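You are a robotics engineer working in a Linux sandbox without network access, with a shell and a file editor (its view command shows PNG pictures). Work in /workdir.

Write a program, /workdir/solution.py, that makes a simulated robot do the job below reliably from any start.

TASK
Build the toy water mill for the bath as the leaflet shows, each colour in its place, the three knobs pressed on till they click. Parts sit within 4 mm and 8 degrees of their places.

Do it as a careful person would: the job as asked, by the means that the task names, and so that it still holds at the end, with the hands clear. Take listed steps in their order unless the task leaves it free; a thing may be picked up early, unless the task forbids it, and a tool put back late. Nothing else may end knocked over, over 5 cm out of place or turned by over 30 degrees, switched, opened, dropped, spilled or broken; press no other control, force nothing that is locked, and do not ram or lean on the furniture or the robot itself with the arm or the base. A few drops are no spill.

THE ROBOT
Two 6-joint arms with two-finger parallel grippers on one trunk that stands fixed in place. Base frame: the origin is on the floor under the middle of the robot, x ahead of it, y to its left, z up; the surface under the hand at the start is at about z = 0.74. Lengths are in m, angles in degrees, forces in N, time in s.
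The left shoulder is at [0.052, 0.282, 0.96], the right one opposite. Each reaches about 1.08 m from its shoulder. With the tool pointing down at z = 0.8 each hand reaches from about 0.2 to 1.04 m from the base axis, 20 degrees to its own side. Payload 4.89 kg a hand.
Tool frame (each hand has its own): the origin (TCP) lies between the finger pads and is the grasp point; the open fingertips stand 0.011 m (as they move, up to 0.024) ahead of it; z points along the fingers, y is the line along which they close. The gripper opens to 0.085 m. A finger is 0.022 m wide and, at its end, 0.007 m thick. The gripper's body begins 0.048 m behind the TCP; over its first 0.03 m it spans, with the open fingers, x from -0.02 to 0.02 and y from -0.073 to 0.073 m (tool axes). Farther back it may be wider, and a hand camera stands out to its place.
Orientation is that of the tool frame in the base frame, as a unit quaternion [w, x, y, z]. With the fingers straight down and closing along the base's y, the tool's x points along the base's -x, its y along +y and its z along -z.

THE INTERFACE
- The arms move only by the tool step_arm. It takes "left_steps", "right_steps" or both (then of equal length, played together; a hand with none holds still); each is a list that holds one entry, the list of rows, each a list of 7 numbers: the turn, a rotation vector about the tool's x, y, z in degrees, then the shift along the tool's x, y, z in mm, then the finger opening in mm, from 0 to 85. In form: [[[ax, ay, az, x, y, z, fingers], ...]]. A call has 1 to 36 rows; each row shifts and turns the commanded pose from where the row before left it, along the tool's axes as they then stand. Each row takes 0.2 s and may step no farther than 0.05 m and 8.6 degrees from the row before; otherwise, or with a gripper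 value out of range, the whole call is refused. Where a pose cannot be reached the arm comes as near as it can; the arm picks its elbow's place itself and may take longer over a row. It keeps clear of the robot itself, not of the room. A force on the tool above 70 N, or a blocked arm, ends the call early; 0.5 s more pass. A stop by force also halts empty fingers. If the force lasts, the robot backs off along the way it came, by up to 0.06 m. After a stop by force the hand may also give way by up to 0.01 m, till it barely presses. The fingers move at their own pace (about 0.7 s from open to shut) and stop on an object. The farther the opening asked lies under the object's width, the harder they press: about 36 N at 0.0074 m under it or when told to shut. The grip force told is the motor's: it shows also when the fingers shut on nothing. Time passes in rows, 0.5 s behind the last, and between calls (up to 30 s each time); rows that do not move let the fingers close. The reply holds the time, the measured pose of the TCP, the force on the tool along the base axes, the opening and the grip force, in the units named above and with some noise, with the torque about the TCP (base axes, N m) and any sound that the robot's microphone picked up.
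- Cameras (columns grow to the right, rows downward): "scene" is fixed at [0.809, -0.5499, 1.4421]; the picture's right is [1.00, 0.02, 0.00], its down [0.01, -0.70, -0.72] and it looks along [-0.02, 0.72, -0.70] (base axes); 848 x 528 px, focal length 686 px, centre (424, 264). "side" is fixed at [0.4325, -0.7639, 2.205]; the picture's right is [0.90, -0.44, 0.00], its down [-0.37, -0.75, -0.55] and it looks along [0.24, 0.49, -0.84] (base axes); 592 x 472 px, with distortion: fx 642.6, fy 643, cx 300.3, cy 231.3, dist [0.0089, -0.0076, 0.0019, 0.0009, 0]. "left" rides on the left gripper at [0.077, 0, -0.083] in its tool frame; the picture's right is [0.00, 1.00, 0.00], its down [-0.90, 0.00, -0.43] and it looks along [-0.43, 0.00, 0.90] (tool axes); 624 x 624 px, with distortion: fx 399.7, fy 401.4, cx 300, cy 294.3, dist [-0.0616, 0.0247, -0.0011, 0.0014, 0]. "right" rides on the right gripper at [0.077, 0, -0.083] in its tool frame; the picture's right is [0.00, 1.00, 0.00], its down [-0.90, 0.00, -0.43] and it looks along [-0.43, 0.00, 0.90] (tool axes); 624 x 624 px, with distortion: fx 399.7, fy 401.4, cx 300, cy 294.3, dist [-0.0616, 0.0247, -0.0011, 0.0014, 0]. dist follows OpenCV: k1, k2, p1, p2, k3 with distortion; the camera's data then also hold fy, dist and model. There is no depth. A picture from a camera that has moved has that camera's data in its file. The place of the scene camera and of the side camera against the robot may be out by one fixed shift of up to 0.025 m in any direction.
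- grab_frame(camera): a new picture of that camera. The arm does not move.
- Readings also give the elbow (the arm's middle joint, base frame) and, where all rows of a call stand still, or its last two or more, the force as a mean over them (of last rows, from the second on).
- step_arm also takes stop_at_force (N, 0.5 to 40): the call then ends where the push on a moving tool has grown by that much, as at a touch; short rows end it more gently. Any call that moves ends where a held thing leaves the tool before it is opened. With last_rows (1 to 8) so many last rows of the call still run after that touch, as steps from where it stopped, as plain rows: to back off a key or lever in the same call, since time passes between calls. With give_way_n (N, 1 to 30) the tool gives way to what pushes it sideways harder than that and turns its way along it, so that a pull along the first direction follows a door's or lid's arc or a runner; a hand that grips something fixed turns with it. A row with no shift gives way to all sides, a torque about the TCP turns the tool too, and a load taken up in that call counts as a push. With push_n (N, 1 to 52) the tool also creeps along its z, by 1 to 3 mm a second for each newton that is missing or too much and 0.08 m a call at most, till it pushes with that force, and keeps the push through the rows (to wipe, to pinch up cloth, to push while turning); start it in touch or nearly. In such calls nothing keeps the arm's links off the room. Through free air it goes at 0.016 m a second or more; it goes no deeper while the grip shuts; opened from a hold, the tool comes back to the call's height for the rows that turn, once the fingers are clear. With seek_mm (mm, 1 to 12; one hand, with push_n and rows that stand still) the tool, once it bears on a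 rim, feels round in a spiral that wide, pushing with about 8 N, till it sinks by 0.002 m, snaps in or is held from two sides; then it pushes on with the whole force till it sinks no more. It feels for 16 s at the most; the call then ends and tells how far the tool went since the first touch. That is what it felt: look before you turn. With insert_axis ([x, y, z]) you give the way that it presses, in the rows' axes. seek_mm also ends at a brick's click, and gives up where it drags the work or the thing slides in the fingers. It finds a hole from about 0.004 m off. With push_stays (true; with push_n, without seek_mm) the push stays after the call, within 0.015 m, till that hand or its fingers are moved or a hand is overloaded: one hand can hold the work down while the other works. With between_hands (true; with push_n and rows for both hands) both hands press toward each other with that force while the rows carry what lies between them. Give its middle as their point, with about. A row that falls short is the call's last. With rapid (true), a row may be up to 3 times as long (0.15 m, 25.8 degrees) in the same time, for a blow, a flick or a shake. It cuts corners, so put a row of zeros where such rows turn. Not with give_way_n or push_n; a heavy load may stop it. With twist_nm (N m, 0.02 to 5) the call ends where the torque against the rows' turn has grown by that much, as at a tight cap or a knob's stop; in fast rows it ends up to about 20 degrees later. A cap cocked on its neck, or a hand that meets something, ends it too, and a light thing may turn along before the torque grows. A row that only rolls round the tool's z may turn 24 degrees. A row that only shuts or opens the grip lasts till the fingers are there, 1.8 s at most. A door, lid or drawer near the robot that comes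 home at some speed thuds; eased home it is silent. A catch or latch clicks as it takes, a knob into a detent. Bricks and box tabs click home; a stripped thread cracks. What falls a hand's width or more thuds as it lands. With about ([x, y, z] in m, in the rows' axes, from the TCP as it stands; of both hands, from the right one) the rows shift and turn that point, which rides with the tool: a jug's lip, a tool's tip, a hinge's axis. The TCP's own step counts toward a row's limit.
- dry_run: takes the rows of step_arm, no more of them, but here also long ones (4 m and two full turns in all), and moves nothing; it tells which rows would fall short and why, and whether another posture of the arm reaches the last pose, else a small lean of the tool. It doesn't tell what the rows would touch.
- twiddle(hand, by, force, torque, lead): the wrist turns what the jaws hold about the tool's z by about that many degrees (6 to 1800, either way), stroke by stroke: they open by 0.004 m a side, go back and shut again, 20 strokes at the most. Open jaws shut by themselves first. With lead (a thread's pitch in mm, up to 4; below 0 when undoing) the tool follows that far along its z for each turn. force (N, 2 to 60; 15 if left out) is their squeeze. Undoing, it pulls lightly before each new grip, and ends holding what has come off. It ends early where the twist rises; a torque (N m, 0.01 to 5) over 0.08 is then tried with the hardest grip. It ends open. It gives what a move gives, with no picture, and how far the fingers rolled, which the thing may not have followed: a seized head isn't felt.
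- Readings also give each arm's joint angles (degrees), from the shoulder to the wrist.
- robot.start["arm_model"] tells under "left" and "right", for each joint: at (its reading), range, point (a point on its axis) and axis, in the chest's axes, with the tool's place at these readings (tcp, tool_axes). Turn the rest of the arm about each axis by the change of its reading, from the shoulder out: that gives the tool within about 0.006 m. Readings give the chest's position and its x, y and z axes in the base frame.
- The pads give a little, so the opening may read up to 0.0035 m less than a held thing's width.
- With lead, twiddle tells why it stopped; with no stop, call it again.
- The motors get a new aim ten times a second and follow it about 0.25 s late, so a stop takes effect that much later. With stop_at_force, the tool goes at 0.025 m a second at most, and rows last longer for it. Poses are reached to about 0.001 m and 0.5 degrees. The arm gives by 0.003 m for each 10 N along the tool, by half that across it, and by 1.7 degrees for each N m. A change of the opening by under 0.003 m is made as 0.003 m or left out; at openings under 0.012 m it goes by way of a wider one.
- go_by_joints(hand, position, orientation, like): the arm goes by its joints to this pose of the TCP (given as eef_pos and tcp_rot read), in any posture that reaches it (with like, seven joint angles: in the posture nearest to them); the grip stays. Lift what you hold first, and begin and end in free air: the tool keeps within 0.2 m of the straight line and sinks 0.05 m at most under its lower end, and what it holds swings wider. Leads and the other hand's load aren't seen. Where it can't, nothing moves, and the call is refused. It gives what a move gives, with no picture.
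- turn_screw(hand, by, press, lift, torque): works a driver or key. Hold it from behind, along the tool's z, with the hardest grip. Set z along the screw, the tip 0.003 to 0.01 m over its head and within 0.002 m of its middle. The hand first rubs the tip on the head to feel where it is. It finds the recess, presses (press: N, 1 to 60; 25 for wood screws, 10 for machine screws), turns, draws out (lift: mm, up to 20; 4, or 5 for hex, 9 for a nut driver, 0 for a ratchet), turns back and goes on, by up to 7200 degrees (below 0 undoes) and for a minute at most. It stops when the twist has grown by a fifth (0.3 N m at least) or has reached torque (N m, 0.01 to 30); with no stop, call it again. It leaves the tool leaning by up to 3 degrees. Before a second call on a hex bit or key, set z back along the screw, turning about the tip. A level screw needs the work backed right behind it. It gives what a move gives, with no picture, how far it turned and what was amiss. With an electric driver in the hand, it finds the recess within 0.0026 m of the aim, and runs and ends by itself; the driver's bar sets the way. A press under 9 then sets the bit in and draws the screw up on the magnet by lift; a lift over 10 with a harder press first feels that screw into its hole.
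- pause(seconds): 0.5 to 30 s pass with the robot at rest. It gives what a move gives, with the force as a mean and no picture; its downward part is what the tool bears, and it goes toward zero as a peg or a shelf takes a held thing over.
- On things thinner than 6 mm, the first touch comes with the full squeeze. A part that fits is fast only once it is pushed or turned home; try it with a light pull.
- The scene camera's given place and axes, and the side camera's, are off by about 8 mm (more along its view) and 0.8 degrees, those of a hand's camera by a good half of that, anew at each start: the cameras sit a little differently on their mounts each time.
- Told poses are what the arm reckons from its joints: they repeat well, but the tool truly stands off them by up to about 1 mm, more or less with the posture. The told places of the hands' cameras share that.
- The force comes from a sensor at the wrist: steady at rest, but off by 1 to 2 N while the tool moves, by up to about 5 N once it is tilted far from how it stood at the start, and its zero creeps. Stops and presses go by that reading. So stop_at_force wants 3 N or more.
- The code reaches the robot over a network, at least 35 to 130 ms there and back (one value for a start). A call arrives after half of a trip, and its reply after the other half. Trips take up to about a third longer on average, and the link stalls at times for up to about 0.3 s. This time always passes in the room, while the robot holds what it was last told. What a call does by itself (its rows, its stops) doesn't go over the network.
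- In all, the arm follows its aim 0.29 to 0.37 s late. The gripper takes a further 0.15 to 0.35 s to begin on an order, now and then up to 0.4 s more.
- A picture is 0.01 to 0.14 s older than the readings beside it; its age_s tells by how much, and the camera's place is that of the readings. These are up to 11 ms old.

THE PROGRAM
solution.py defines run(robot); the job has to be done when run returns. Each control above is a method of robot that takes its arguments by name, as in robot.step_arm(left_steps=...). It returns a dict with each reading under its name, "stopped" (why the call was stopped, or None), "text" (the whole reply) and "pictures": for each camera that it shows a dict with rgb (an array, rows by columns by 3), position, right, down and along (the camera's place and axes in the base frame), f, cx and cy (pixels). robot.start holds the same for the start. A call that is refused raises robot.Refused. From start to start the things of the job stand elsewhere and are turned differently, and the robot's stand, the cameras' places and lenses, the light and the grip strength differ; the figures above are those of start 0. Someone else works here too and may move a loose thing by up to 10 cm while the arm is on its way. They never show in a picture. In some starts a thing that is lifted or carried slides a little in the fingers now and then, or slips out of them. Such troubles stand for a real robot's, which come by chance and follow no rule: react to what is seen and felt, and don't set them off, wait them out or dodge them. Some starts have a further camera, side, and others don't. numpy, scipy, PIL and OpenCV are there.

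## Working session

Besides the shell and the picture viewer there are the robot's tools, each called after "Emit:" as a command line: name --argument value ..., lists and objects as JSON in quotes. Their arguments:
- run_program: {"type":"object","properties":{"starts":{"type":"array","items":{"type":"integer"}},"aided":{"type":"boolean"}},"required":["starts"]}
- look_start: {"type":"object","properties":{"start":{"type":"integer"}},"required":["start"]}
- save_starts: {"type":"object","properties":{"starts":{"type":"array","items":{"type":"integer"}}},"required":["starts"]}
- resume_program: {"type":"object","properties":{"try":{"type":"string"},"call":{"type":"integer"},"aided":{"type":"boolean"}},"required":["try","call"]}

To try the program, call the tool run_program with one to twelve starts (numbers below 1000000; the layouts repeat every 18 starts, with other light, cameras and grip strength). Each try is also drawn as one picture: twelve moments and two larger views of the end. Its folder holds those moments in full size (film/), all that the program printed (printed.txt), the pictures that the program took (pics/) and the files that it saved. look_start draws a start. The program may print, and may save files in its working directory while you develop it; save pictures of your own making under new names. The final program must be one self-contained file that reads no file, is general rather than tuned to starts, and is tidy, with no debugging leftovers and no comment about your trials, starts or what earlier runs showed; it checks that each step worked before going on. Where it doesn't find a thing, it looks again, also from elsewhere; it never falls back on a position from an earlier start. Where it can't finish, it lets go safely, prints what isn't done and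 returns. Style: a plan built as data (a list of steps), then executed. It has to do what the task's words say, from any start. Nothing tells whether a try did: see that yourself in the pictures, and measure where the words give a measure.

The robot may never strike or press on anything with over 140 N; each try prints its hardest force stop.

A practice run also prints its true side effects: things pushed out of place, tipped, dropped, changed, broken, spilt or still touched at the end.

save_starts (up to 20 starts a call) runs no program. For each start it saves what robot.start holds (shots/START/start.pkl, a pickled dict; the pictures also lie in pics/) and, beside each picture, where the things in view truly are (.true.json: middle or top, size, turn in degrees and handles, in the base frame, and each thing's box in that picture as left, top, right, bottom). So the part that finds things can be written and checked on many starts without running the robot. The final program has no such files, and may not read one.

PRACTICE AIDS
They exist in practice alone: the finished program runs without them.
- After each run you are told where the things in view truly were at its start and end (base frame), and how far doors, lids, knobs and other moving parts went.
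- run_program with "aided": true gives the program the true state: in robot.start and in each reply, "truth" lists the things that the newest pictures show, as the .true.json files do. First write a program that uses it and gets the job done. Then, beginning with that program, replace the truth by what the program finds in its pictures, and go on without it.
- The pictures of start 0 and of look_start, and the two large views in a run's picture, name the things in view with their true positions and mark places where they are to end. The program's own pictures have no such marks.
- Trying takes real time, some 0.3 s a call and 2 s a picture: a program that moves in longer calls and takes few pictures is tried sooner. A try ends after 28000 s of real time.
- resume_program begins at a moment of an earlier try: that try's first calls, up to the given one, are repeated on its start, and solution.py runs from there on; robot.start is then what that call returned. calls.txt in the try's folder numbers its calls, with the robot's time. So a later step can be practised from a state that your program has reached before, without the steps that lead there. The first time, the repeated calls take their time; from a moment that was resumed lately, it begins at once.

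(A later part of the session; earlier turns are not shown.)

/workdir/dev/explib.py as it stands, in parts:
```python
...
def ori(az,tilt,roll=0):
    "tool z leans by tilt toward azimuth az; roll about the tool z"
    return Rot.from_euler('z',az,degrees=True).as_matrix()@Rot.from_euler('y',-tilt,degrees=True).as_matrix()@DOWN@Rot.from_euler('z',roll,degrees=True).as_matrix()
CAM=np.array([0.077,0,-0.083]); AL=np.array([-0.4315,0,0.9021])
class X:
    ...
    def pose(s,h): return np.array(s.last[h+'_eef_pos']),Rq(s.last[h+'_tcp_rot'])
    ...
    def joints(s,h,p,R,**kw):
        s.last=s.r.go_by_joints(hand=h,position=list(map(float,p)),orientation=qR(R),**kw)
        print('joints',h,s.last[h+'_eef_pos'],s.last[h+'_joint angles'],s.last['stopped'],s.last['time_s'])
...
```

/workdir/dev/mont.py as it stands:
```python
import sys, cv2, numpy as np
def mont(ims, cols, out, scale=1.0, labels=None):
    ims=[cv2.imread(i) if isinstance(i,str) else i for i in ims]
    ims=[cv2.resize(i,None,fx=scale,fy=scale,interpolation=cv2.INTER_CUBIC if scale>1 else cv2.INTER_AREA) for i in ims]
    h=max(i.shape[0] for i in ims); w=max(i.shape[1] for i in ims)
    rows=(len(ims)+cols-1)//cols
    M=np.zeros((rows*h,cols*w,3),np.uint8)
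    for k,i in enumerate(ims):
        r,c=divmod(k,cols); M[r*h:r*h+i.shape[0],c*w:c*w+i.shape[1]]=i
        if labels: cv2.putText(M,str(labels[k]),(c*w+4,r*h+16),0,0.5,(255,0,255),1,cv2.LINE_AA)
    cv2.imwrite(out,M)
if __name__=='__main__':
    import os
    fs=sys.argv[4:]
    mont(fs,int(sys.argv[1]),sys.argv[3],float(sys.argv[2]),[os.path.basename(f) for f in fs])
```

```bash
cd /workdir
cat dev/explib.py > solution.py; cat >> solution.py <<'EOF'
def run(robot):
    import sys; sys.stdout=open('out.txt','w')
    x=X(robot); h='left'
    pc,Rc=x.pose(h); Rc=np.array(robot.start['arm_model'][h]['tool_axes']).T; Rc=Rot.from_matrix(Rc).as_matrix()
    def cmd(p,R,n=None,tag='',**kw):
        nonlocal pc,Rc
        p=np.array(p,float); w=Rot.from_matrix(Rc.T@R).as_rotvec()
        n=n or int(max(1,np.ceil(np.linalg.norm(p-pc)/0.04),np.ceil(np.degrees(np.linalg.norm(w))/7)))
        rows=[];Q=Rc
        for i in range(n):
            rows.append([*map(float,np.degrees(w/n)),*map(float,Q.T@(p-pc)/n*1000),85]); Q=Q@Rot.from_rotvec(w/n).as_matrix()
        d=(p-pc)*1000
        x.last=robot.step_arm(left_steps=[rows],**kw); pc,Rc=p,R
        rep(tag+' d'+str(np.round(d,1)))
    def rep(tag):
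        p1,R1=x.pose(h)
        print(tag.ljust(28),np.round((p1-pc)*1000,1),np.round(np.degrees(Rot.from_matrix(R1@Rc.T).as_rotvec()),2),x.last['left_joint angles'][:],x.last['left_wrist_force'])
    R=ori(0,25); P=np.array([0.88,0.15,0.93])
    cmd(P,R)
    for i in range(2): x.last=robot.pause(seconds=1); rep('pause')
    cmd(pc,R); cmd(pc,R)
    for ax in range(3):
        for s in (1,1,1,1,-1,-1,-1,-1):
            cmd(pc+np.eye(3)[ax]*s*0.0003,R)
    for i in range(3):
        cmd(P+[0,0,0.03],R); cmd(P,R); 
    for i in range(6): cmd(pc-[0,0,0.004],R)
    cmd(P+[0,0,0.03],R); cmd(P,R,n=8)
    for i in range(4): cmd(pc+(P-x.pose(h)[0]),R,tag='fix'); print('    off',np.round((x.pose(h)[0]-P)*1000,1))
    cmd(pc-[0,0,0.02],R,n=5,stop_at_force=5,tag='guard')
    cmd(pc-[0,0,0.02],R,n=5,stop_at_force=5,tag='guard')
EOF
```

```text
(no output)
```

Emit:
run_program --starts '[0]'

```text
start 0: the program ran to its end; ended at 49 s after 49 calls; force stops 0; side effects: none; picture: runs/005_start0/film.png
truly, at the start (base frame, m): water mill base middle [0.853, 0.146, 0.768], turned -90.0 degrees; orange mill pillar middle [0.851, 0.35, 0.789], turned -66.0 degrees; green mill pillar middle [0.94, -0.03, 0.786], turned -74.0 degrees; orange mill pillar middle [0.953, 0.3, 0.789], turned -78.0 degrees; green mill pillar middle [0.884, -0.067, 0.786], turned -88.0 degrees; purple mill pillar middle [0.932, 0.388, 0.794], turned -98.0 degrees; red paddle wheel middle [0.799, 0.481, 0.766], turned -112.0 degrees; yellow paddle wheel middle [0.665, 0.347, 0.766], turned -59.0 degrees; pink paddle wheel middle [0.93, -0.156, 0.766], turned -97.0 degrees; long mill bridge middle [0.664, 0.147, 0.765], turned -79.0 degrees; short mill bridge middle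 [0.675, -0.113, 0.744], turned -89.0 degrees; mill spinner middle [0.752, -0.044, 0.747], turned -77.0 degrees; small mill funnel middle [0.769, -0.127, 0.758], turned -69.0 degrees; large mill funnel middle [0.78, 0.344, 0.762], turned -96.0 degrees; mill sieve middle [0.691, 0.439, 0.753], turned -93.0 degrees; toy buoy middle [0.75, 0.068, 0.763], turned -80.0 degrees
truly, at the end (base frame, m): water mill base middle [0.853, 0.146, 0.768], turned -90.0 degrees; orange mill pillar middle [0.851, 0.35, 0.789], turned -66.0 degrees; green mill pillar middle [0.94, -0.03, 0.786], turned -74.0 degrees; orange mill pillar middle [0.953, 0.3, 0.789], turned -78.0 degrees; green mill pillar middle [0.884, -0.067, 0.786], turned -88.0 degrees; purple mill pillar middle [0.932, 0.388, 0.794], turned -98.0 degrees; red paddle wheel middle [0.799, 0.481, 0.766], turned -112.0 degrees; yellow paddle wheel middle [0.665, 0.347, 0.766], turned -59.0 degrees; pink paddle wheel middle [0.93, -0.156, 0.766], turned -97.0 degrees; long mill bridge middle [0.664, 0.147, 0.765], turned -79.0 degrees; short mill bridge middle [0.675, -0.113, 0.744], turned -89.0 degrees; mill spinner middle [0.752, -0.044, 0.747], turned -77.0 degrees; small mill funnel middle [0.769, -0.127, 0.758], turned -69.0 degrees; large mill funnel middle [0.78, 0.344, 0.762], turned -96.0 degrees; mill sieve middle [0.691, 0.439, 0.753], turned -93.0 degrees; toy buoy middle [0.75, 0.068, 0.763], turned -80.0 degrees
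```

```bash
cd /workdir; cut -c1-125 runs/005_start0/out.txt | sed 's/, 0.0,/,/; s/  */ /g'
```

```text
 d[ 334.3 -107.2 -77.6] [-0.2 -0.2 -0.1] [ 0.14 0.04 -0.09] [10.6, 45.4, 67.2, 137.0, 94.5, 9.6] [0.5, 0.4, -0.3]
pause [-0.2 -0.2 0. ] [ 0.14 0.04 -0.09] [10.6, 45.4, 67.2, 137.1, 94.5, 9.6] [0.3, 0.1, -0.5]
pause [-0.2 -0.2 0. ] [ 0.14 0.04 -0.09] [10.6, 45.4, 67.2, 137.1, 94.5, 9.6] [0.5, 0.3, -0.2]
 d[0. 0. 0.] [-0.2 -0.2 0. ] [ 0.14 0.04 -0.09] [10.6, 45.4, 67.2, 137.1, 94.5, 9.6] [0.4, 0.2, -0.1]
 d[0. 0. 0.] [-0.2 -0.2 0. ] [ 0.14 0.04 -0.09] [10.6, 45.4, 67.2, 137.1, 94.5, 9.6] [0.3, 0.2, -0.2]
 d[0.3 0. 0. ] [-0.5 -0.2 0. ] [ 0.14 0.04 -0.09] [10.6, 45.4, 67.2, 137.1, 94.5, 9.6] [0.0, 0.4, -0.3]
 d[0.3 0. 0. ] [0.2 0. 0. ] [0.11 0.04 0.02] [10.6, 45.5, 67.0, 137.0, 94.5, 9.6] [0.4, 0.4, -0.4]
 d[0.3 0. 0. ] [-0.1 0. 0. ] [0.11 0.04 0.02] [10.6, 45.5, 67.0, 137.0, 94.5, 9.6] [0.5, 0.5, -0.1]
 d[0.3 0. 0. ] [-0.4 0. 0. ] [0.11 0.04 0.02] [10.6, 45.5, 67.0, 137.0, 94.5, 9.6] [0.7, 0.5, -0.3]
 d[-0.3 0. 0. ] [-0.1 0. 0. ] [0.11 0.04 0.02] [10.6, 45.5, 67.0, 137.0, 94.5, 9.6] [0.4, 0.6, -0.4]
 d[-0.3 0. 0. ] [0.2 0. 0. ] [0.11 0.04 0.02] [10.6, 45.5, 67.0, 137.0, 94.5, 9.6] [0.3, 0.5, -0.2]
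 d[-0.3 0. 0. ] [0.5 0. 0. ] [0.11 0.04 0.02] [10.6, 45.5, 67.0, 137.0, 94.5, 9.6] [0.6, 0.7, -0.2]
 d[-0.3 0. 0. ] [-0.4 0. 0. ] [0.11 0.04 0.02] [10.6, 45.4, 67.3, 137.1, 94.5, 9.6] [0.7, 0.6, 0.0]
 d[0. 0.3 0. ] [-0.3 -0.3 0. ] [0.11 0.04 0.02] [10.6, 45.4, 67.2, 137.1, 94.5, 9.6] [0.6, 0.5, -0.2]
 d[0. 0.3 0. ] [-0.3 0.3 -0.1] [0.11 0.04 0.02] [10.5, 45.3, 67.4, 137.2, 94.4, 9.5] [0.5, 0.3, -0.1]
 d[0. 0.3 0. ] [-0.3 0. 0. ] [0.11 0.04 0.02] [10.5, 45.3, 67.3, 137.2, 94.5, 9.5] [0.5, 0.2, -0.3]
 d[0. 0.3 0. ] [-0.3 -0.3 0. ] [0.11 0.04 0.02] [10.5, 45.3, 67.3, 137.2, 94.5, 9.5] [0.2, 0.1, -0.3]
 d[ 0. -0.3 0. ] [-0.3 0. 0. ] [0.11 0.04 0.02] [10.5, 45.3, 67.3, 137.2, 94.5, 9.5] [0.3, 0.5, -0.3]
 d[ 0. -0.3 0. ] [-0.3 0.3 0. ] [0.11 0.04 0.02] [10.5, 45.3, 67.3, 137.2, 94.5, 9.5] [0.5, 0.0, -0.3]
 d[ 0. -0.3 0. ] [-0.3 0.6 0. ] [0.11 0.04 0.02] [10.5, 45.3, 67.3, 137.2, 94.5, 9.5] [0.8, 0.1, -0.3]
 d[ 0. -0.3 0. ] [-0.3 0.1 0. ] [0.11 0.04 0.02] [10.6, 45.4, 67.2, 137.1, 94.5, 9.6] [0.7, 0.8, -0.2]
 d[0. 0. 0.3] [-0.3 0.1 -0.3] [0.11 0.04 0.02] [10.6, 45.4, 67.3, 137.1, 94.5, 9.6] [0.5, 0.7, -0.4]
 d[0. 0. 0.3] [-0.2 0. 0.4] [0.11 0.04 0.02] [10.6, 45.3, 67.2, 137.0, 94.5, 9.6] [0.5, 0.4, -0.3]
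 d[0. 0. 0.3] [-0.2 0. 0.1] [0.11 0.04 0.02] [10.6, 45.3, 67.2, 137.0, 94.5, 9.6] [0.5, 0.7, -0.3]
 d[0. 0. 0.3] [-0.2 0. -0.2] [0.11 0.04 0.02] [10.6, 45.3, 67.2, 137.0, 94.5, 9.6] [0.8, 0.5, -0.1]
 d[ 0. 0. -0.3] [-0.2 0. 0.1] [0.11 0.04 0.02] [10.6, 45.3, 67.2, 137.0, 94.5, 9.6] [0.5, 0.3, -0.3]
 d[ 0. 0. -0.3] [-0.2 0. 0.4] [0.11 0.04 0.02] [10.6, 45.3, 67.2, 137.0, 94.5, 9.6] [0.5, 0.7, -0.1]
 d[ 0. 0. -0.3] [-0.2 0. 0.7] [0.11 0.04 0.02] [10.6, 45.3, 67.2, 137.0, 94.5, 9.6] [0.6, 0.6, -0.1]
 d[ 0. 0. -0.3] [-0.1 -0.2 -0.3] [0.11 0.04 0.02] [10.6, 45.4, 67.3, 137.1, 94.5, 9.6] [0.7, 0.3, -0.2]
 d[ 0. 0. 30.] [ 0. 0.2 -0.2] [0.11 0.04 0.02] [10.6, 43.8, 65.4, 133.7, 94.5, 9.6] [0.8, 0.5, 0.2]
 d[ 0. 0. -30.] [-0.2 0.2 0.1] [0.11 0.04 0.02] [10.6, 45.3, 67.3, 137.1, 94.5, 9.6] [0.5, 0.1, 0.1]
 d[ 0. 0. 30.] [ 0.2 0.1 -0.3] [0.11 0.04 0.02] [10.5, 43.8, 65.3, 133.6, 94.5, 9.5] [0.8, 0.3, -0.1]
 d[ 0. 0. -30.] [ 0.2 -0.1 0.4] [0.11 0.04 0.02] [10.6, 45.4, 67.2, 137.1, 94.5, 9.6] [0.5, -0.1, -0.2]
 d[ 0. 0. 30.] [-0.4 0.1 -0.3] [0.11 0.04 0.02] [10.6, 43.8, 65.5, 133.7, 94.5, 9.6] [0.5, -0.1, -0.4]
 d[ 0. 0. -30.] [-0.3 0.1 0.7] [0.11 0.04 0.02] [10.6, 45.3, 67.2, 137.1, 94.5, 9.6] [0.7, 0.5, 0.0]
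 d[ 0. 0. -4.] [-0.2 0. 0.5] [0.11 0.04 0.02] [10.6, 45.6, 67.5, 137.6, 94.5, 9.6] [1.0, 0.1, 0.2]
 d[ 0. 0. -4.] [-0.2 0. 0.2] [0.11 0.04 0.02] [10.6, 45.8, 67.7, 138.0, 94.5, 9.6] [0.9, 0.2, 0.3]
 d[ 0. 0. -4.] [-0.3 0. 0. ] [0.11 0.04 0.02] [10.6, 46.0, 67.9, 138.4, 94.5, 9.6] [0.6, -0.2, 0.4]
 d[ 0. 0. -4.] [-0.2 0.1 -0.2] [0.11 0.04 0.02] [10.6, 46.3, 68.1, 138.9, 94.5, 9.6] [-0.2, 0.8, 0.3]
 d[ 0. 0. -4.] [ 0. 0.1 -0.1] [0.11 0.04 0.02] [10.6, 46.5, 68.3, 139.3, 94.5, 9.6] [0.2, 0.5, 0.4]
 d[ 0. 0. -4.] [-0.1 0. 0.1] [0.11 0.04 0.02] [10.6, 46.8, 68.4, 139.7, 94.5, 9.6] [0.3, -0.4, 0.0]
 d[ 0. 0. 54.] [0. 0. 0.4] [0.11 0.04 0.02] [10.6, 43.8, 65.4, 133.6, 94.5, 9.6] [0.1, 0.4, -0.3]
 d[ 0. 0. -30.] [-0.2 0.2 0.3] [0.11 0.04 0.02] [10.6, 45.3, 67.2, 137.1, 94.5, 9.6] [0.4, -0.1, 0.5]
fix d[ 0.2 -0.2 -0.3] [-0.4 0.4 0.8] [0.11 0.04 0.02] [10.6, 45.3, 67.2, 137.1, 94.5, 9.6] [0.2, -0.1, 0.5]
 off [-0.2 0.2 0.5]
fix d[ 0.2 -0.2 -0.5] [-0.5 0.4 -0. ] [0.11 0.04 0.02] [10.6, 45.4, 67.3, 137.2, 94.5, 9.6] [0.8, -0.1, 0.7]
 off [-0.1 0. -0.8]
fix d[0.1 0. 0.8] [-0.6 0.6 0.4] [0.11 0.04 0.02] [10.6, 45.3, 67.2, 137.1, 94.5, 9.6] [0.8, -0.2, 0.6]
 off [-0.1 0.2 0.4]
fix d[ 0.1 -0.2 -0.4] [-0.7 -0.1 -0.1] [0.11 0.04 0.02] [10.6, 45.4, 67.2, 137.1, 94.5, 9.6] [0.4, 0.2, 0.0]
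 off [-0.1 -0.7 -0.5]
guard d[ 0. 0. -20.] [-0.7 -0.2 0.5] [0.11 0.04 0.02] [10.6, 46.6, 68.2, 139.3, 94.5, 9.6] [0.4, 0.1, 0.1]
guard d[ 0. 0. -20.] [-0.3 -0.3 0.8] [0.11 0.04 0.02] [10.6, 47.8, 69.1, 141.4, 94.5, 9.6] [0.5, 0.4, 0.6]
```

```bash
cd /workdir/dev
cat > data0.py <<'EOF'
import pickle,cv2,numpy as np,json
from scipy.spatial.transform import Rotation as Rot
from explib import *
from mont import mont
C0=Rot.from_euler('zxy',[90,0,-25.51],degrees=True).as_matrix()
class V:
    def __init__(s,l):
        c=l['pic']; s.l=l; s.rgb=c['rgb']; s.K=np.array([[c['f'],0,c['cx']],[0,c['fy'],c['cy']],[0,0,1]]); s.D=c['dist']
        C=np.array([c['right'],c['down'],c['along']]).T; R=C@C0.T
        s.P=np.array(l['last'][l['cam']+'_eef_pos'])+R@(CAM+np.array([-2.945,3.18,2.8])/1000)
        s.C=C@Rot.from_rotvec(np.radians([-0.041,-0.018,0.218])).as_matrix()
    def proj(s,X): return cv2.projectPoints((np.array(X,float).reshape(-1,3)-s.P)@s.C,np.zeros(3),np.zeros(3),s.K,s.D)[0][:,0]
    def ray(s,u): return s.C@np.r_[cv2.undistortPoints(np.array([[u]],float),s.K,s.D)[0,0],1]
    def crop(s,X,half,out=300):
        u=s.proj(X)[0]; d=((np.array(X)-s.P)@s.C)[2]; r=half/d*400; k=out/(2*r)
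        M=np.array([[k,0,out/2-k*u[0]],[0,k,out/2-k*u[1]]])
        return cv2.warpAffine(s.rgb[:,:,::-1],M,(out,out),flags=cv2.INTER_CUBIC),M
L3=pickle.load(open('../runs/003_start0/log.pkl','rb')); L4=pickle.load(open('../runs/004_start0/log.pkl','rb'))
VB=[V(l) for l in L3 if l['tag']=='base']; VP=[V(l) for l in L4 if l['tag']=='parts'][:28]
T={}
for t in json.load(open('../shots/0/pics/000_scene.true.json'))['things']: T.setdefault(t['name'],[]).append(t)
def best(X,half,n,views=None):
    out=[]
    for v in views or VB+VP:
        u=v.proj(X)[0]; d=((np.array(X)-v.P)@v.C)[2]; r=half/d*400*0.7
        if d>0 and r<u[0]<624-r and r<u[1]<(360-r if abs(u[0]-290)+r>150 else 590-r):
            w=v.P-X; out.append((d,w/np.linalg.norm(w),v))
    out.sort(key=lambda a:a[0]); res=[]
    for d,w,v in out:
        if all(w@w2<0.93 for _,w2,_ in res): res.append((d,w,v))
    return [v for _,_,v in res[:n]]
EOF
python3 - <<'EOF'
from data0 import *
ims=[]
for X,half in ((T['toy buoy'][0]['centre'],0.032),([0.7555,0.1284,0.75],0.02),(T['mill spinner'][0]['centre'],0.032),(T['small mill funnel'][0]['centre'],0.032),(T['large mill funnel'][0]['centre'],0.04)):
    b=best(X,half,6); ims+=[v.crop(X,half)[0] for v in b]+[np.zeros((300,300,3),np.uint8)]*(6-len(b))
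mont(ims,6,'../view/a.png')
ims=[]
for X,half in ((T['yellow paddle wheel'][0]['centre'],0.042),(T['mill sieve'][0]['centre'],0.032),(T['orange mill pillar'][0]['centre'],0.06),([0.6545,0.196,0.765],0.045),([0.853,0.196,0.775],0.045)):
    b=best(X,half,6); ims+=[v.crop(X,half)[0] for v in b]+[np.zeros((300,300,3),np.uint8)]*(6-len(b))
mont(ims,6,'../view/b.png')
EOF
```

```text
(no output)
```

View /workdir/view/a.png

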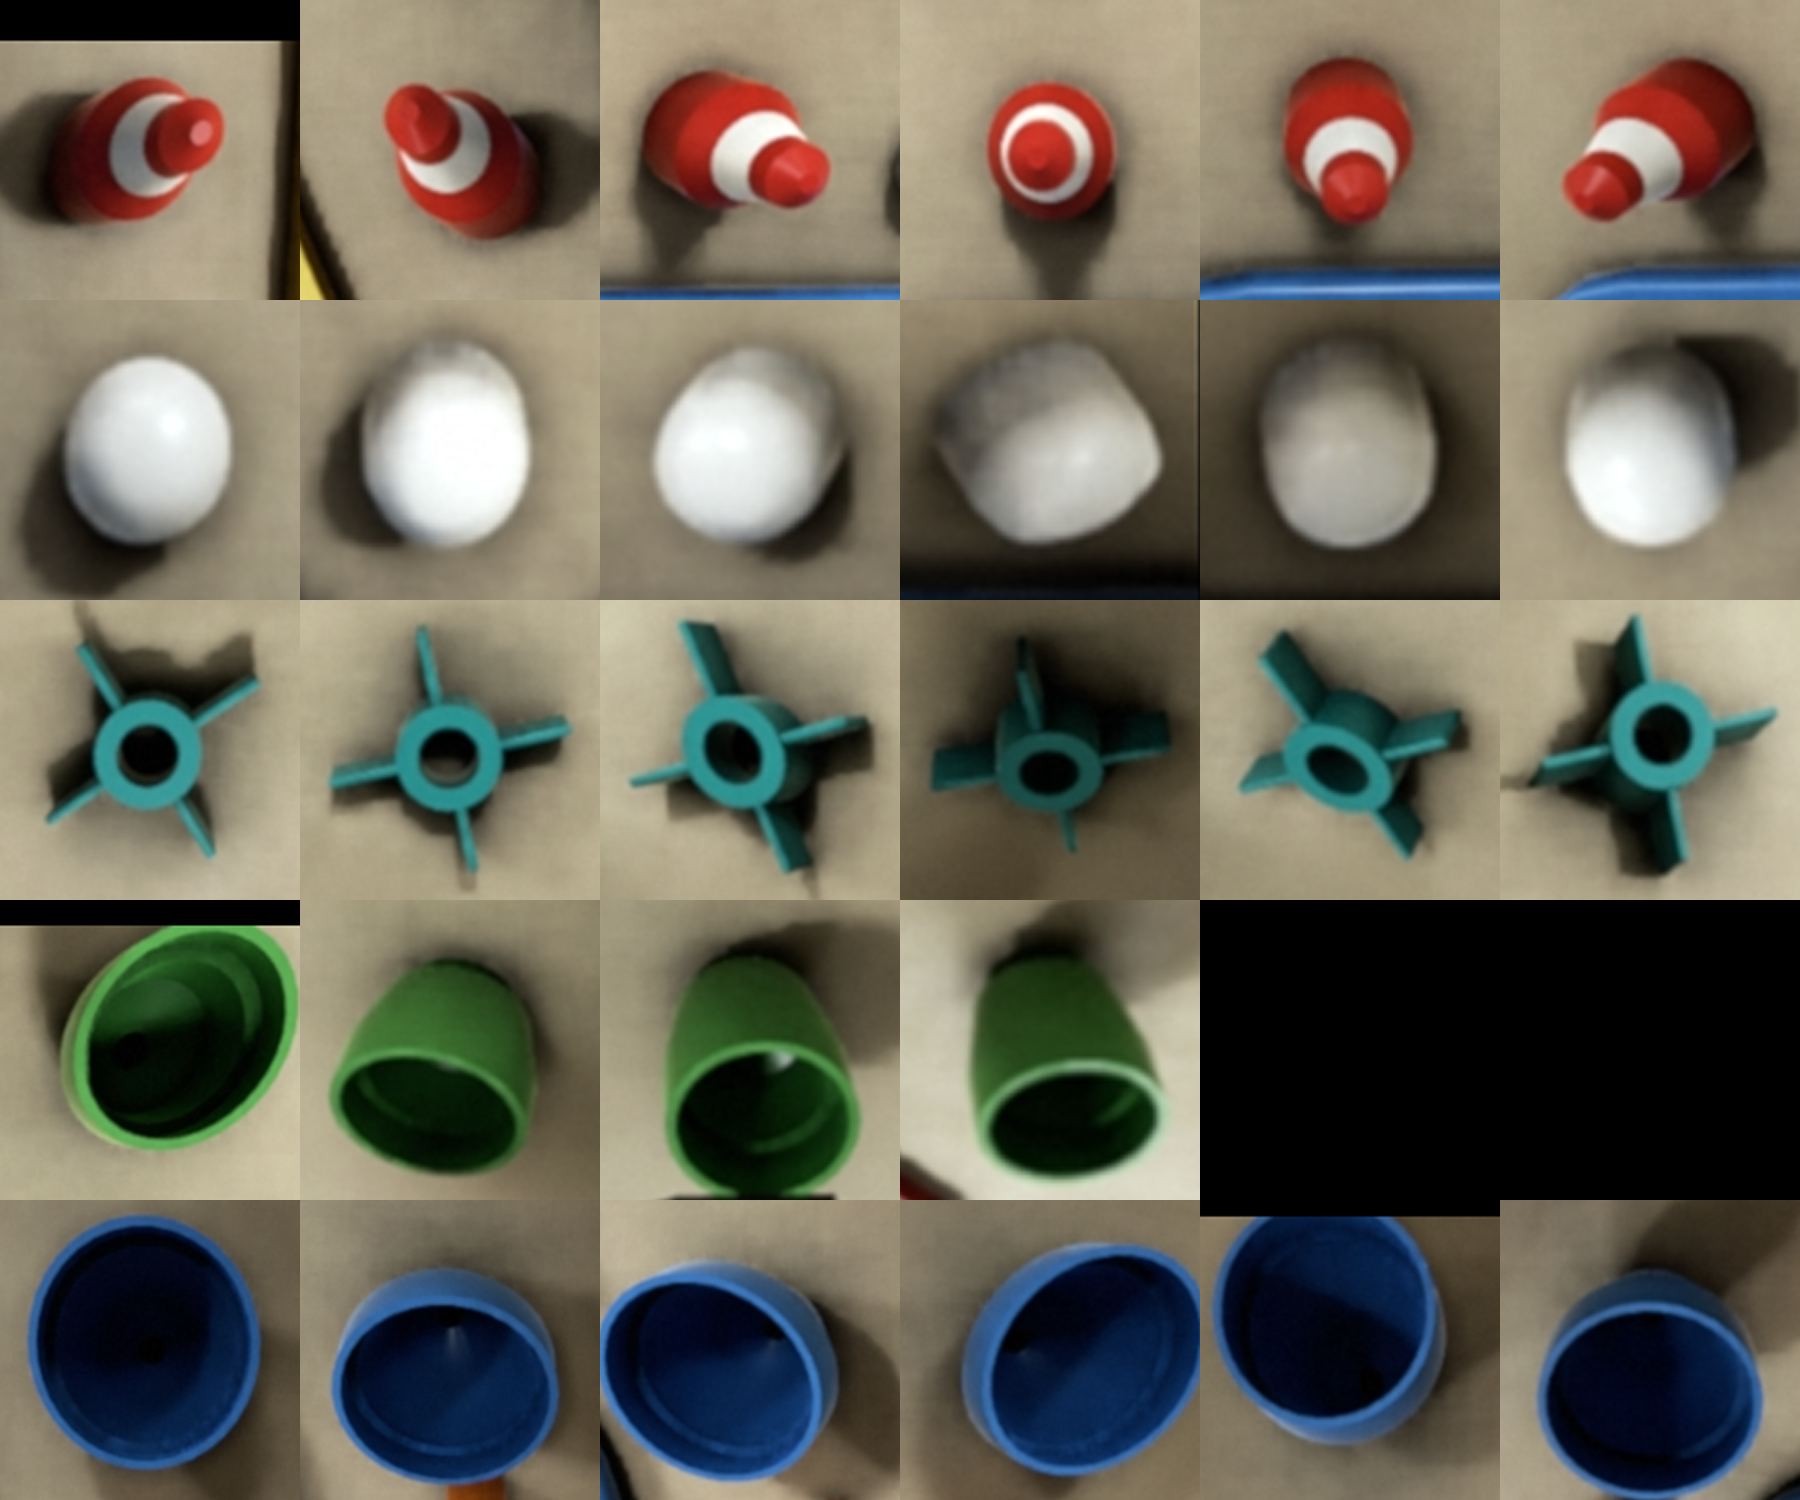

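View /workdir/view/b.png

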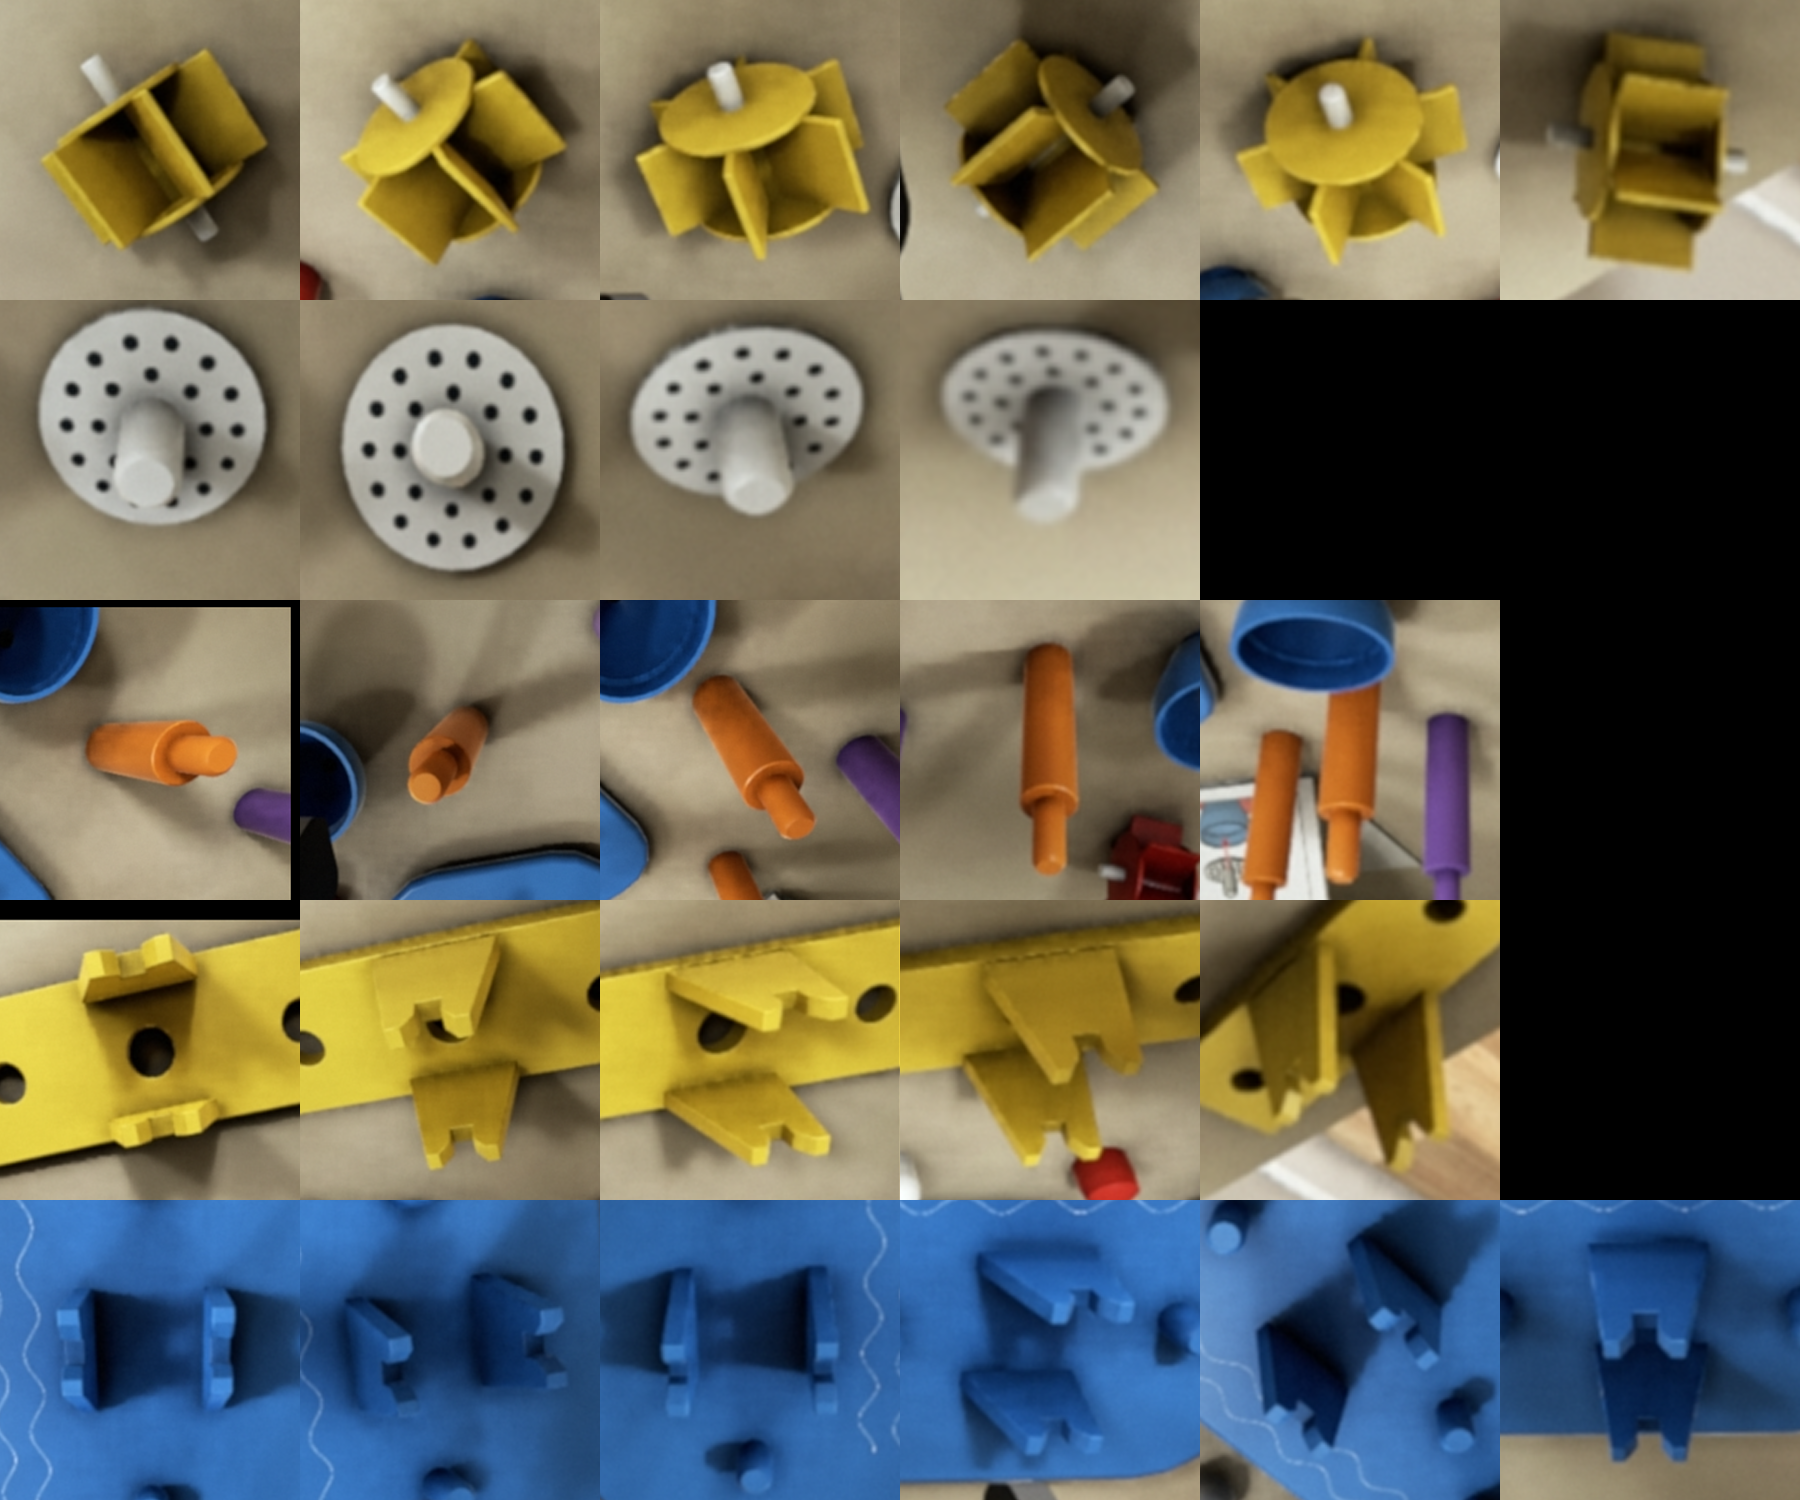

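```bash
cd /workdir/dev; cat > col0.py <<'EOF'
import pickle,cv2,numpy as np,json,glob,collections
from mont import mont
np.set_printoptions(precision=2,suppress=True,linewidth=200)
S=collections.defaultdict(list); tabs=[]; ims=[]
for i in range(18):
    st=pickle.load(open(f'../shots/{i}/start.pkl','rb'))
    for h in ('left','right'):
        im=st['pictures'][h]['rgb'].astype(np.float32)
        th=json.load(open(f'../shots/{i}/pics/000_{h}.true.json'))['things']
        c=st['pictures'][h]; C=np.array([c['right'],c['down'],c['along']])
        g=np.array([[x,y,0.74] for x in np.arange(0.68,0.95,0.01) for y in np.arange(-0.3,0.55,0.01)]); q=(g-c['position'])@C.T; u=(q[:,:2]/q[:,2:]*400+[300,294]).astype(int)
        u=u[(u>5).all(1)&(u<600).all(1)]; px=im[u[:,1],u[:,0]]; px=px[px.min(1)>70]; tab=np.median(px,0); tabs.append(tab)
        if h=='left': ims.append(st['pictures'][h]['rgb'][130:560,:,::-1].copy())
        wb=np.median(px/px.mean(1)[:,None],0)/np.array([1.08,1.01,0.91])
        for t in th:
            x0,y0,x1,y1=t['box']; p=(im[max(y0,0):y1,max(x0,0):x1]/wb).reshape(-1,1,3)
            if len(p)<200: continue
            hsv=cv2.cvtColor((p/255).astype(np.float32),cv2.COLOR_RGB2HSV)[:,0]
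            ch=hsv[:,1]*hsv[:,2]; k=ch>np.percentile(ch,85)
            hue=(hsv[k,0]+60)%360-60
            if k.sum(): S[t['name']].append([np.median(hue),np.median(hsv[k,1]),np.median(hsv[k,2])])
tabs=np.array(tabs); print(tabs.min(0),tabs.max(0)); ch=tabs/tabs.mean(1)[:,None]; print(ch.min(0),ch.mean(0),ch.max(0))
for n,v in S.items(): v=np.array(v); print(n.ljust(22),len(v),'hue',np.percentile(v[:,0],[5,25,50,75,95]),'sat',np.percentile(v[:,1],[5,50,95]),'val',np.percentile(v[:,2],[5,50,95]))
mont(ims,4,'../view/a.png',0.72,list(range(18)))
EOF
python3 col0.py
```

```text
Traceback (most recent call last):
  File "/workdir/dev/col0.py", line 16, in <module>
    x0,y0,x1,y1=t['box']; p=(im[max(y0,0):y1,max(x0,0):x1]/wb).reshape(-1,1,3)
                ~^^^^^^^
KeyError: 'box'
```

View /workdir/view/a.png

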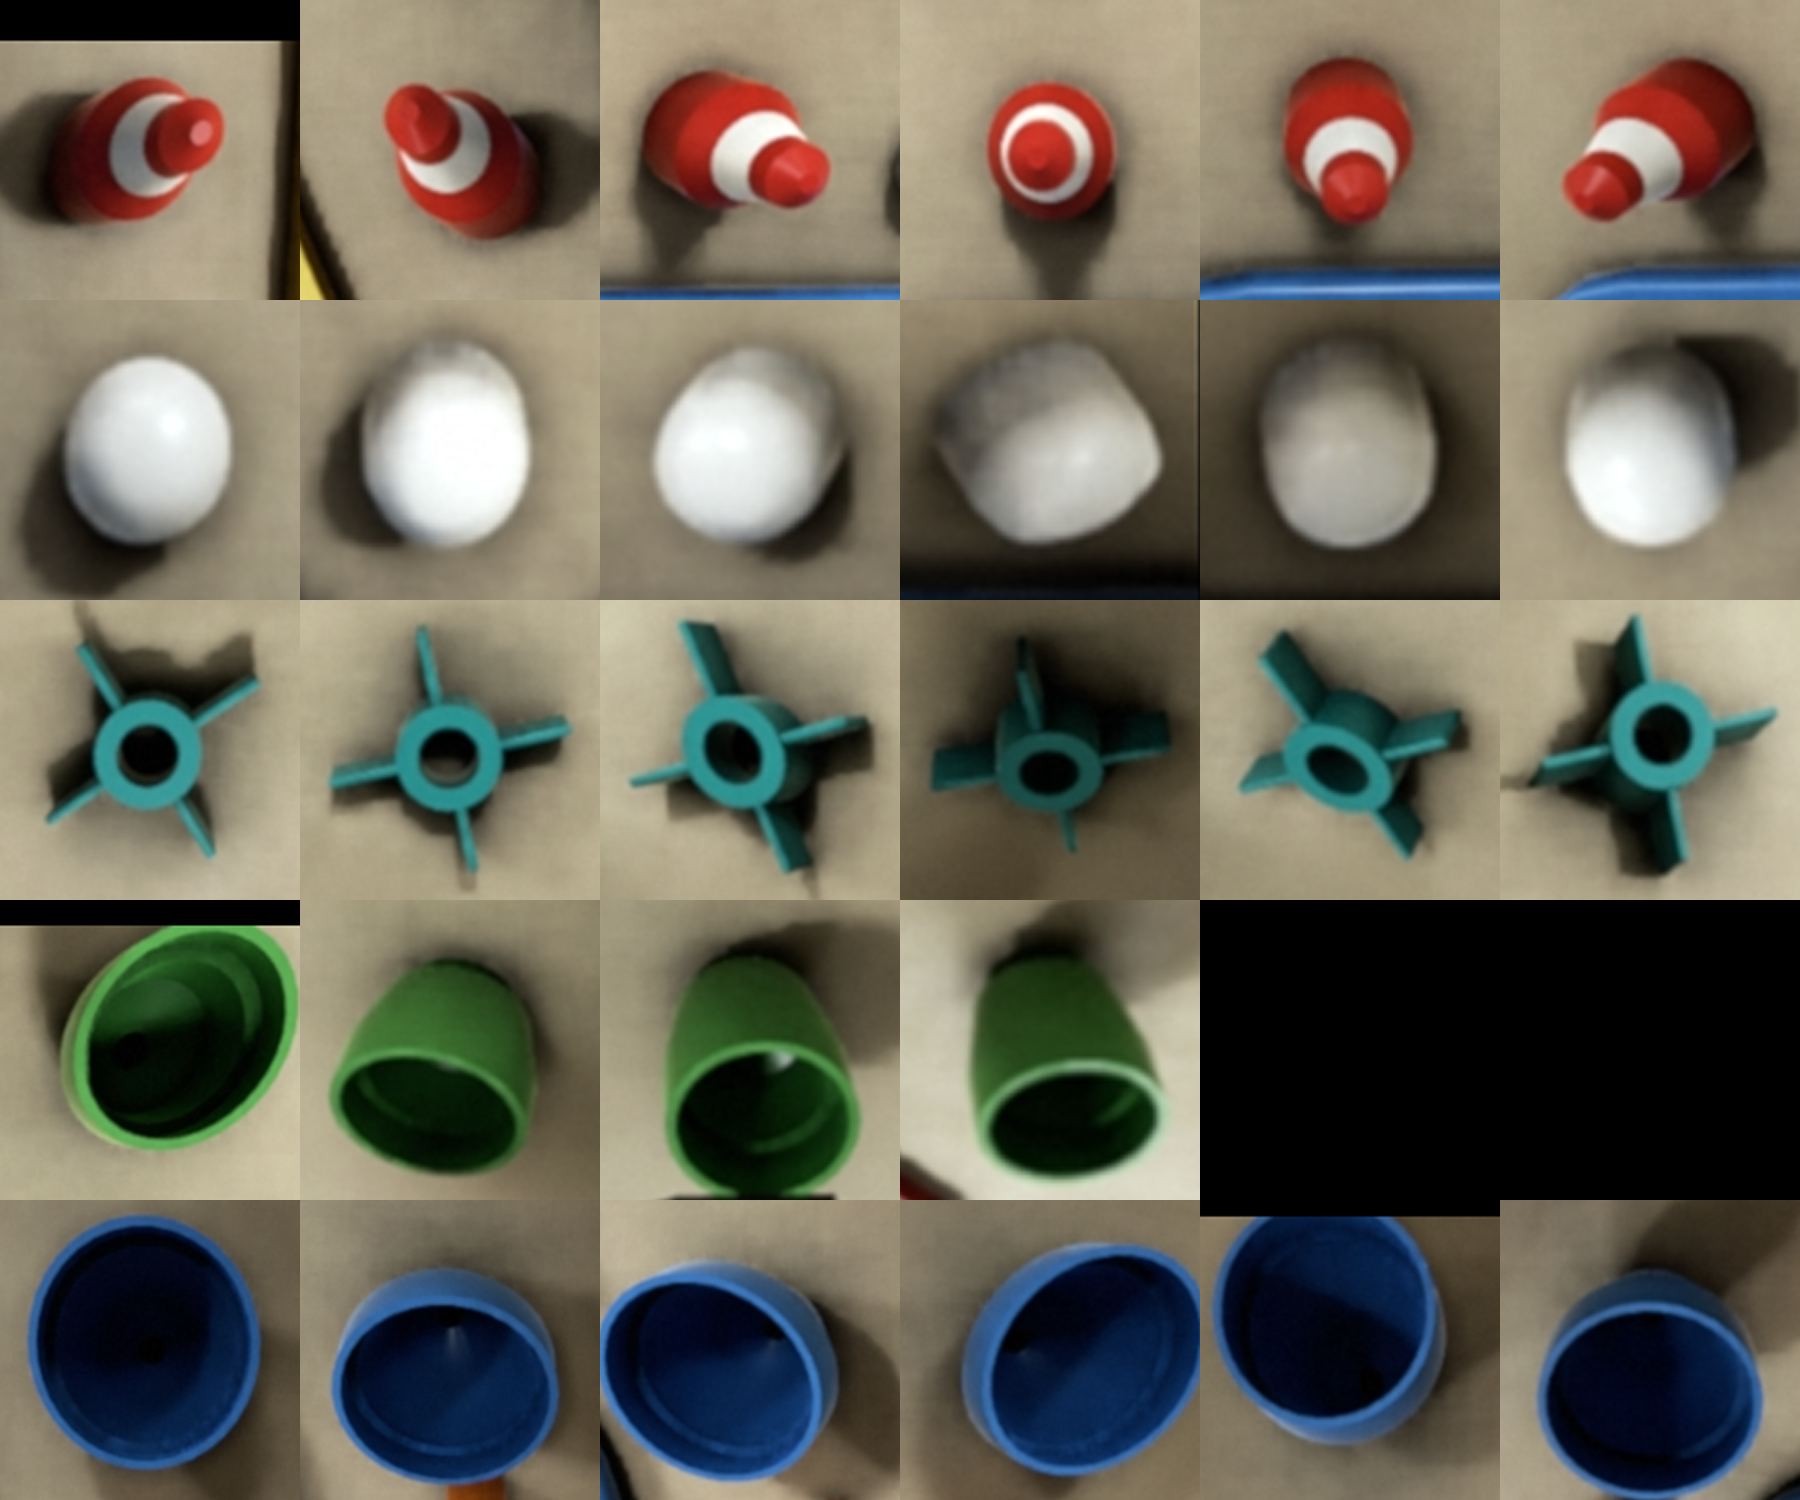

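```bash
cd /workdir/dev; sed -i "s/        for t in th:/        for t in [t for t in th if 'box' in t]:/" col0.py; python3 col0.py
```

```text
[142. 129. 103.] [228. 217. 192.]
[1.05 1.01 0.76] [1.13 1.03 0.84] [1.22 1.05 0.92]
water mill base        36 hue [210.4  212.98 213.78 214.95 216.01] sat [0.65 0.7  0.72] val [0.6  0.73 0.83]
orange mill pillar     36 hue [23.74 24.1  24.63 25.53 26.83] sat [0.81 0.85 0.9 ] val [0.46 0.59 0.7 ]
purple mill pillar     16 hue [207.48 268.17 269.36 271.68 275.8 ] sat [0.43 0.51 0.53] val [0.38 0.43 0.57]
yellow paddle wheel    18 hue [49.38 49.69 50.15 50.32 50.59] sat [0.69 0.72 0.74] val [0.66 0.75 0.84]
pink paddle wheel      29 hue [-28.99 -25.1  -23.69 -21.93 216.25] sat [0.41 0.45 0.71] val [0.59 0.71 0.82]
long mill bridge       34 hue [51.08 51.42 51.99 52.48 53.84] sat [0.63 0.65 0.67] val [0.72 0.85 0.97]
short mill bridge      33 hue [ 3.73  4.32  4.82  5.32 24.07] sat [0.66 0.78 0.81] val [0.66 0.79 0.89]
mill spinner           33 hue [172.92 178.48 181.21 183.89 186.56] sat [0.35 0.62 0.67] val [0.34 0.52 0.64]
small mill funnel      29 hue [ 62.36 102.89 105.59 107.94 155.78] sat [0.41 0.52 0.64] val [0.37 0.53 0.68]
large mill funnel      18 hue [213.96 214.35 215.11 215.61 216.41] sat [0.64 0.65 0.69] val [0.39 0.55 0.64]
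mill sieve             18 hue [ 34.87  36.09  36.76  37.64 223.96] sat [0.14 0.17 0.21] val [0.53 0.62 0.96]
green mill pillar      48 hue [ 43.2  107.3  109.78 113.04 212.62] sat [0.3  0.51 0.68] val [0.46 0.62 0.74]
toy buoy               32 hue [4.33 4.74 4.94 5.47 6.12] sat [0.76 0.8  0.82] val [0.54 0.66 0.81]
red paddle wheel       11 hue [4.18 4.68 5.14 6.06 7.71] sat [0.81 0.85 0.88] val [0.38 0.48 0.55]
```

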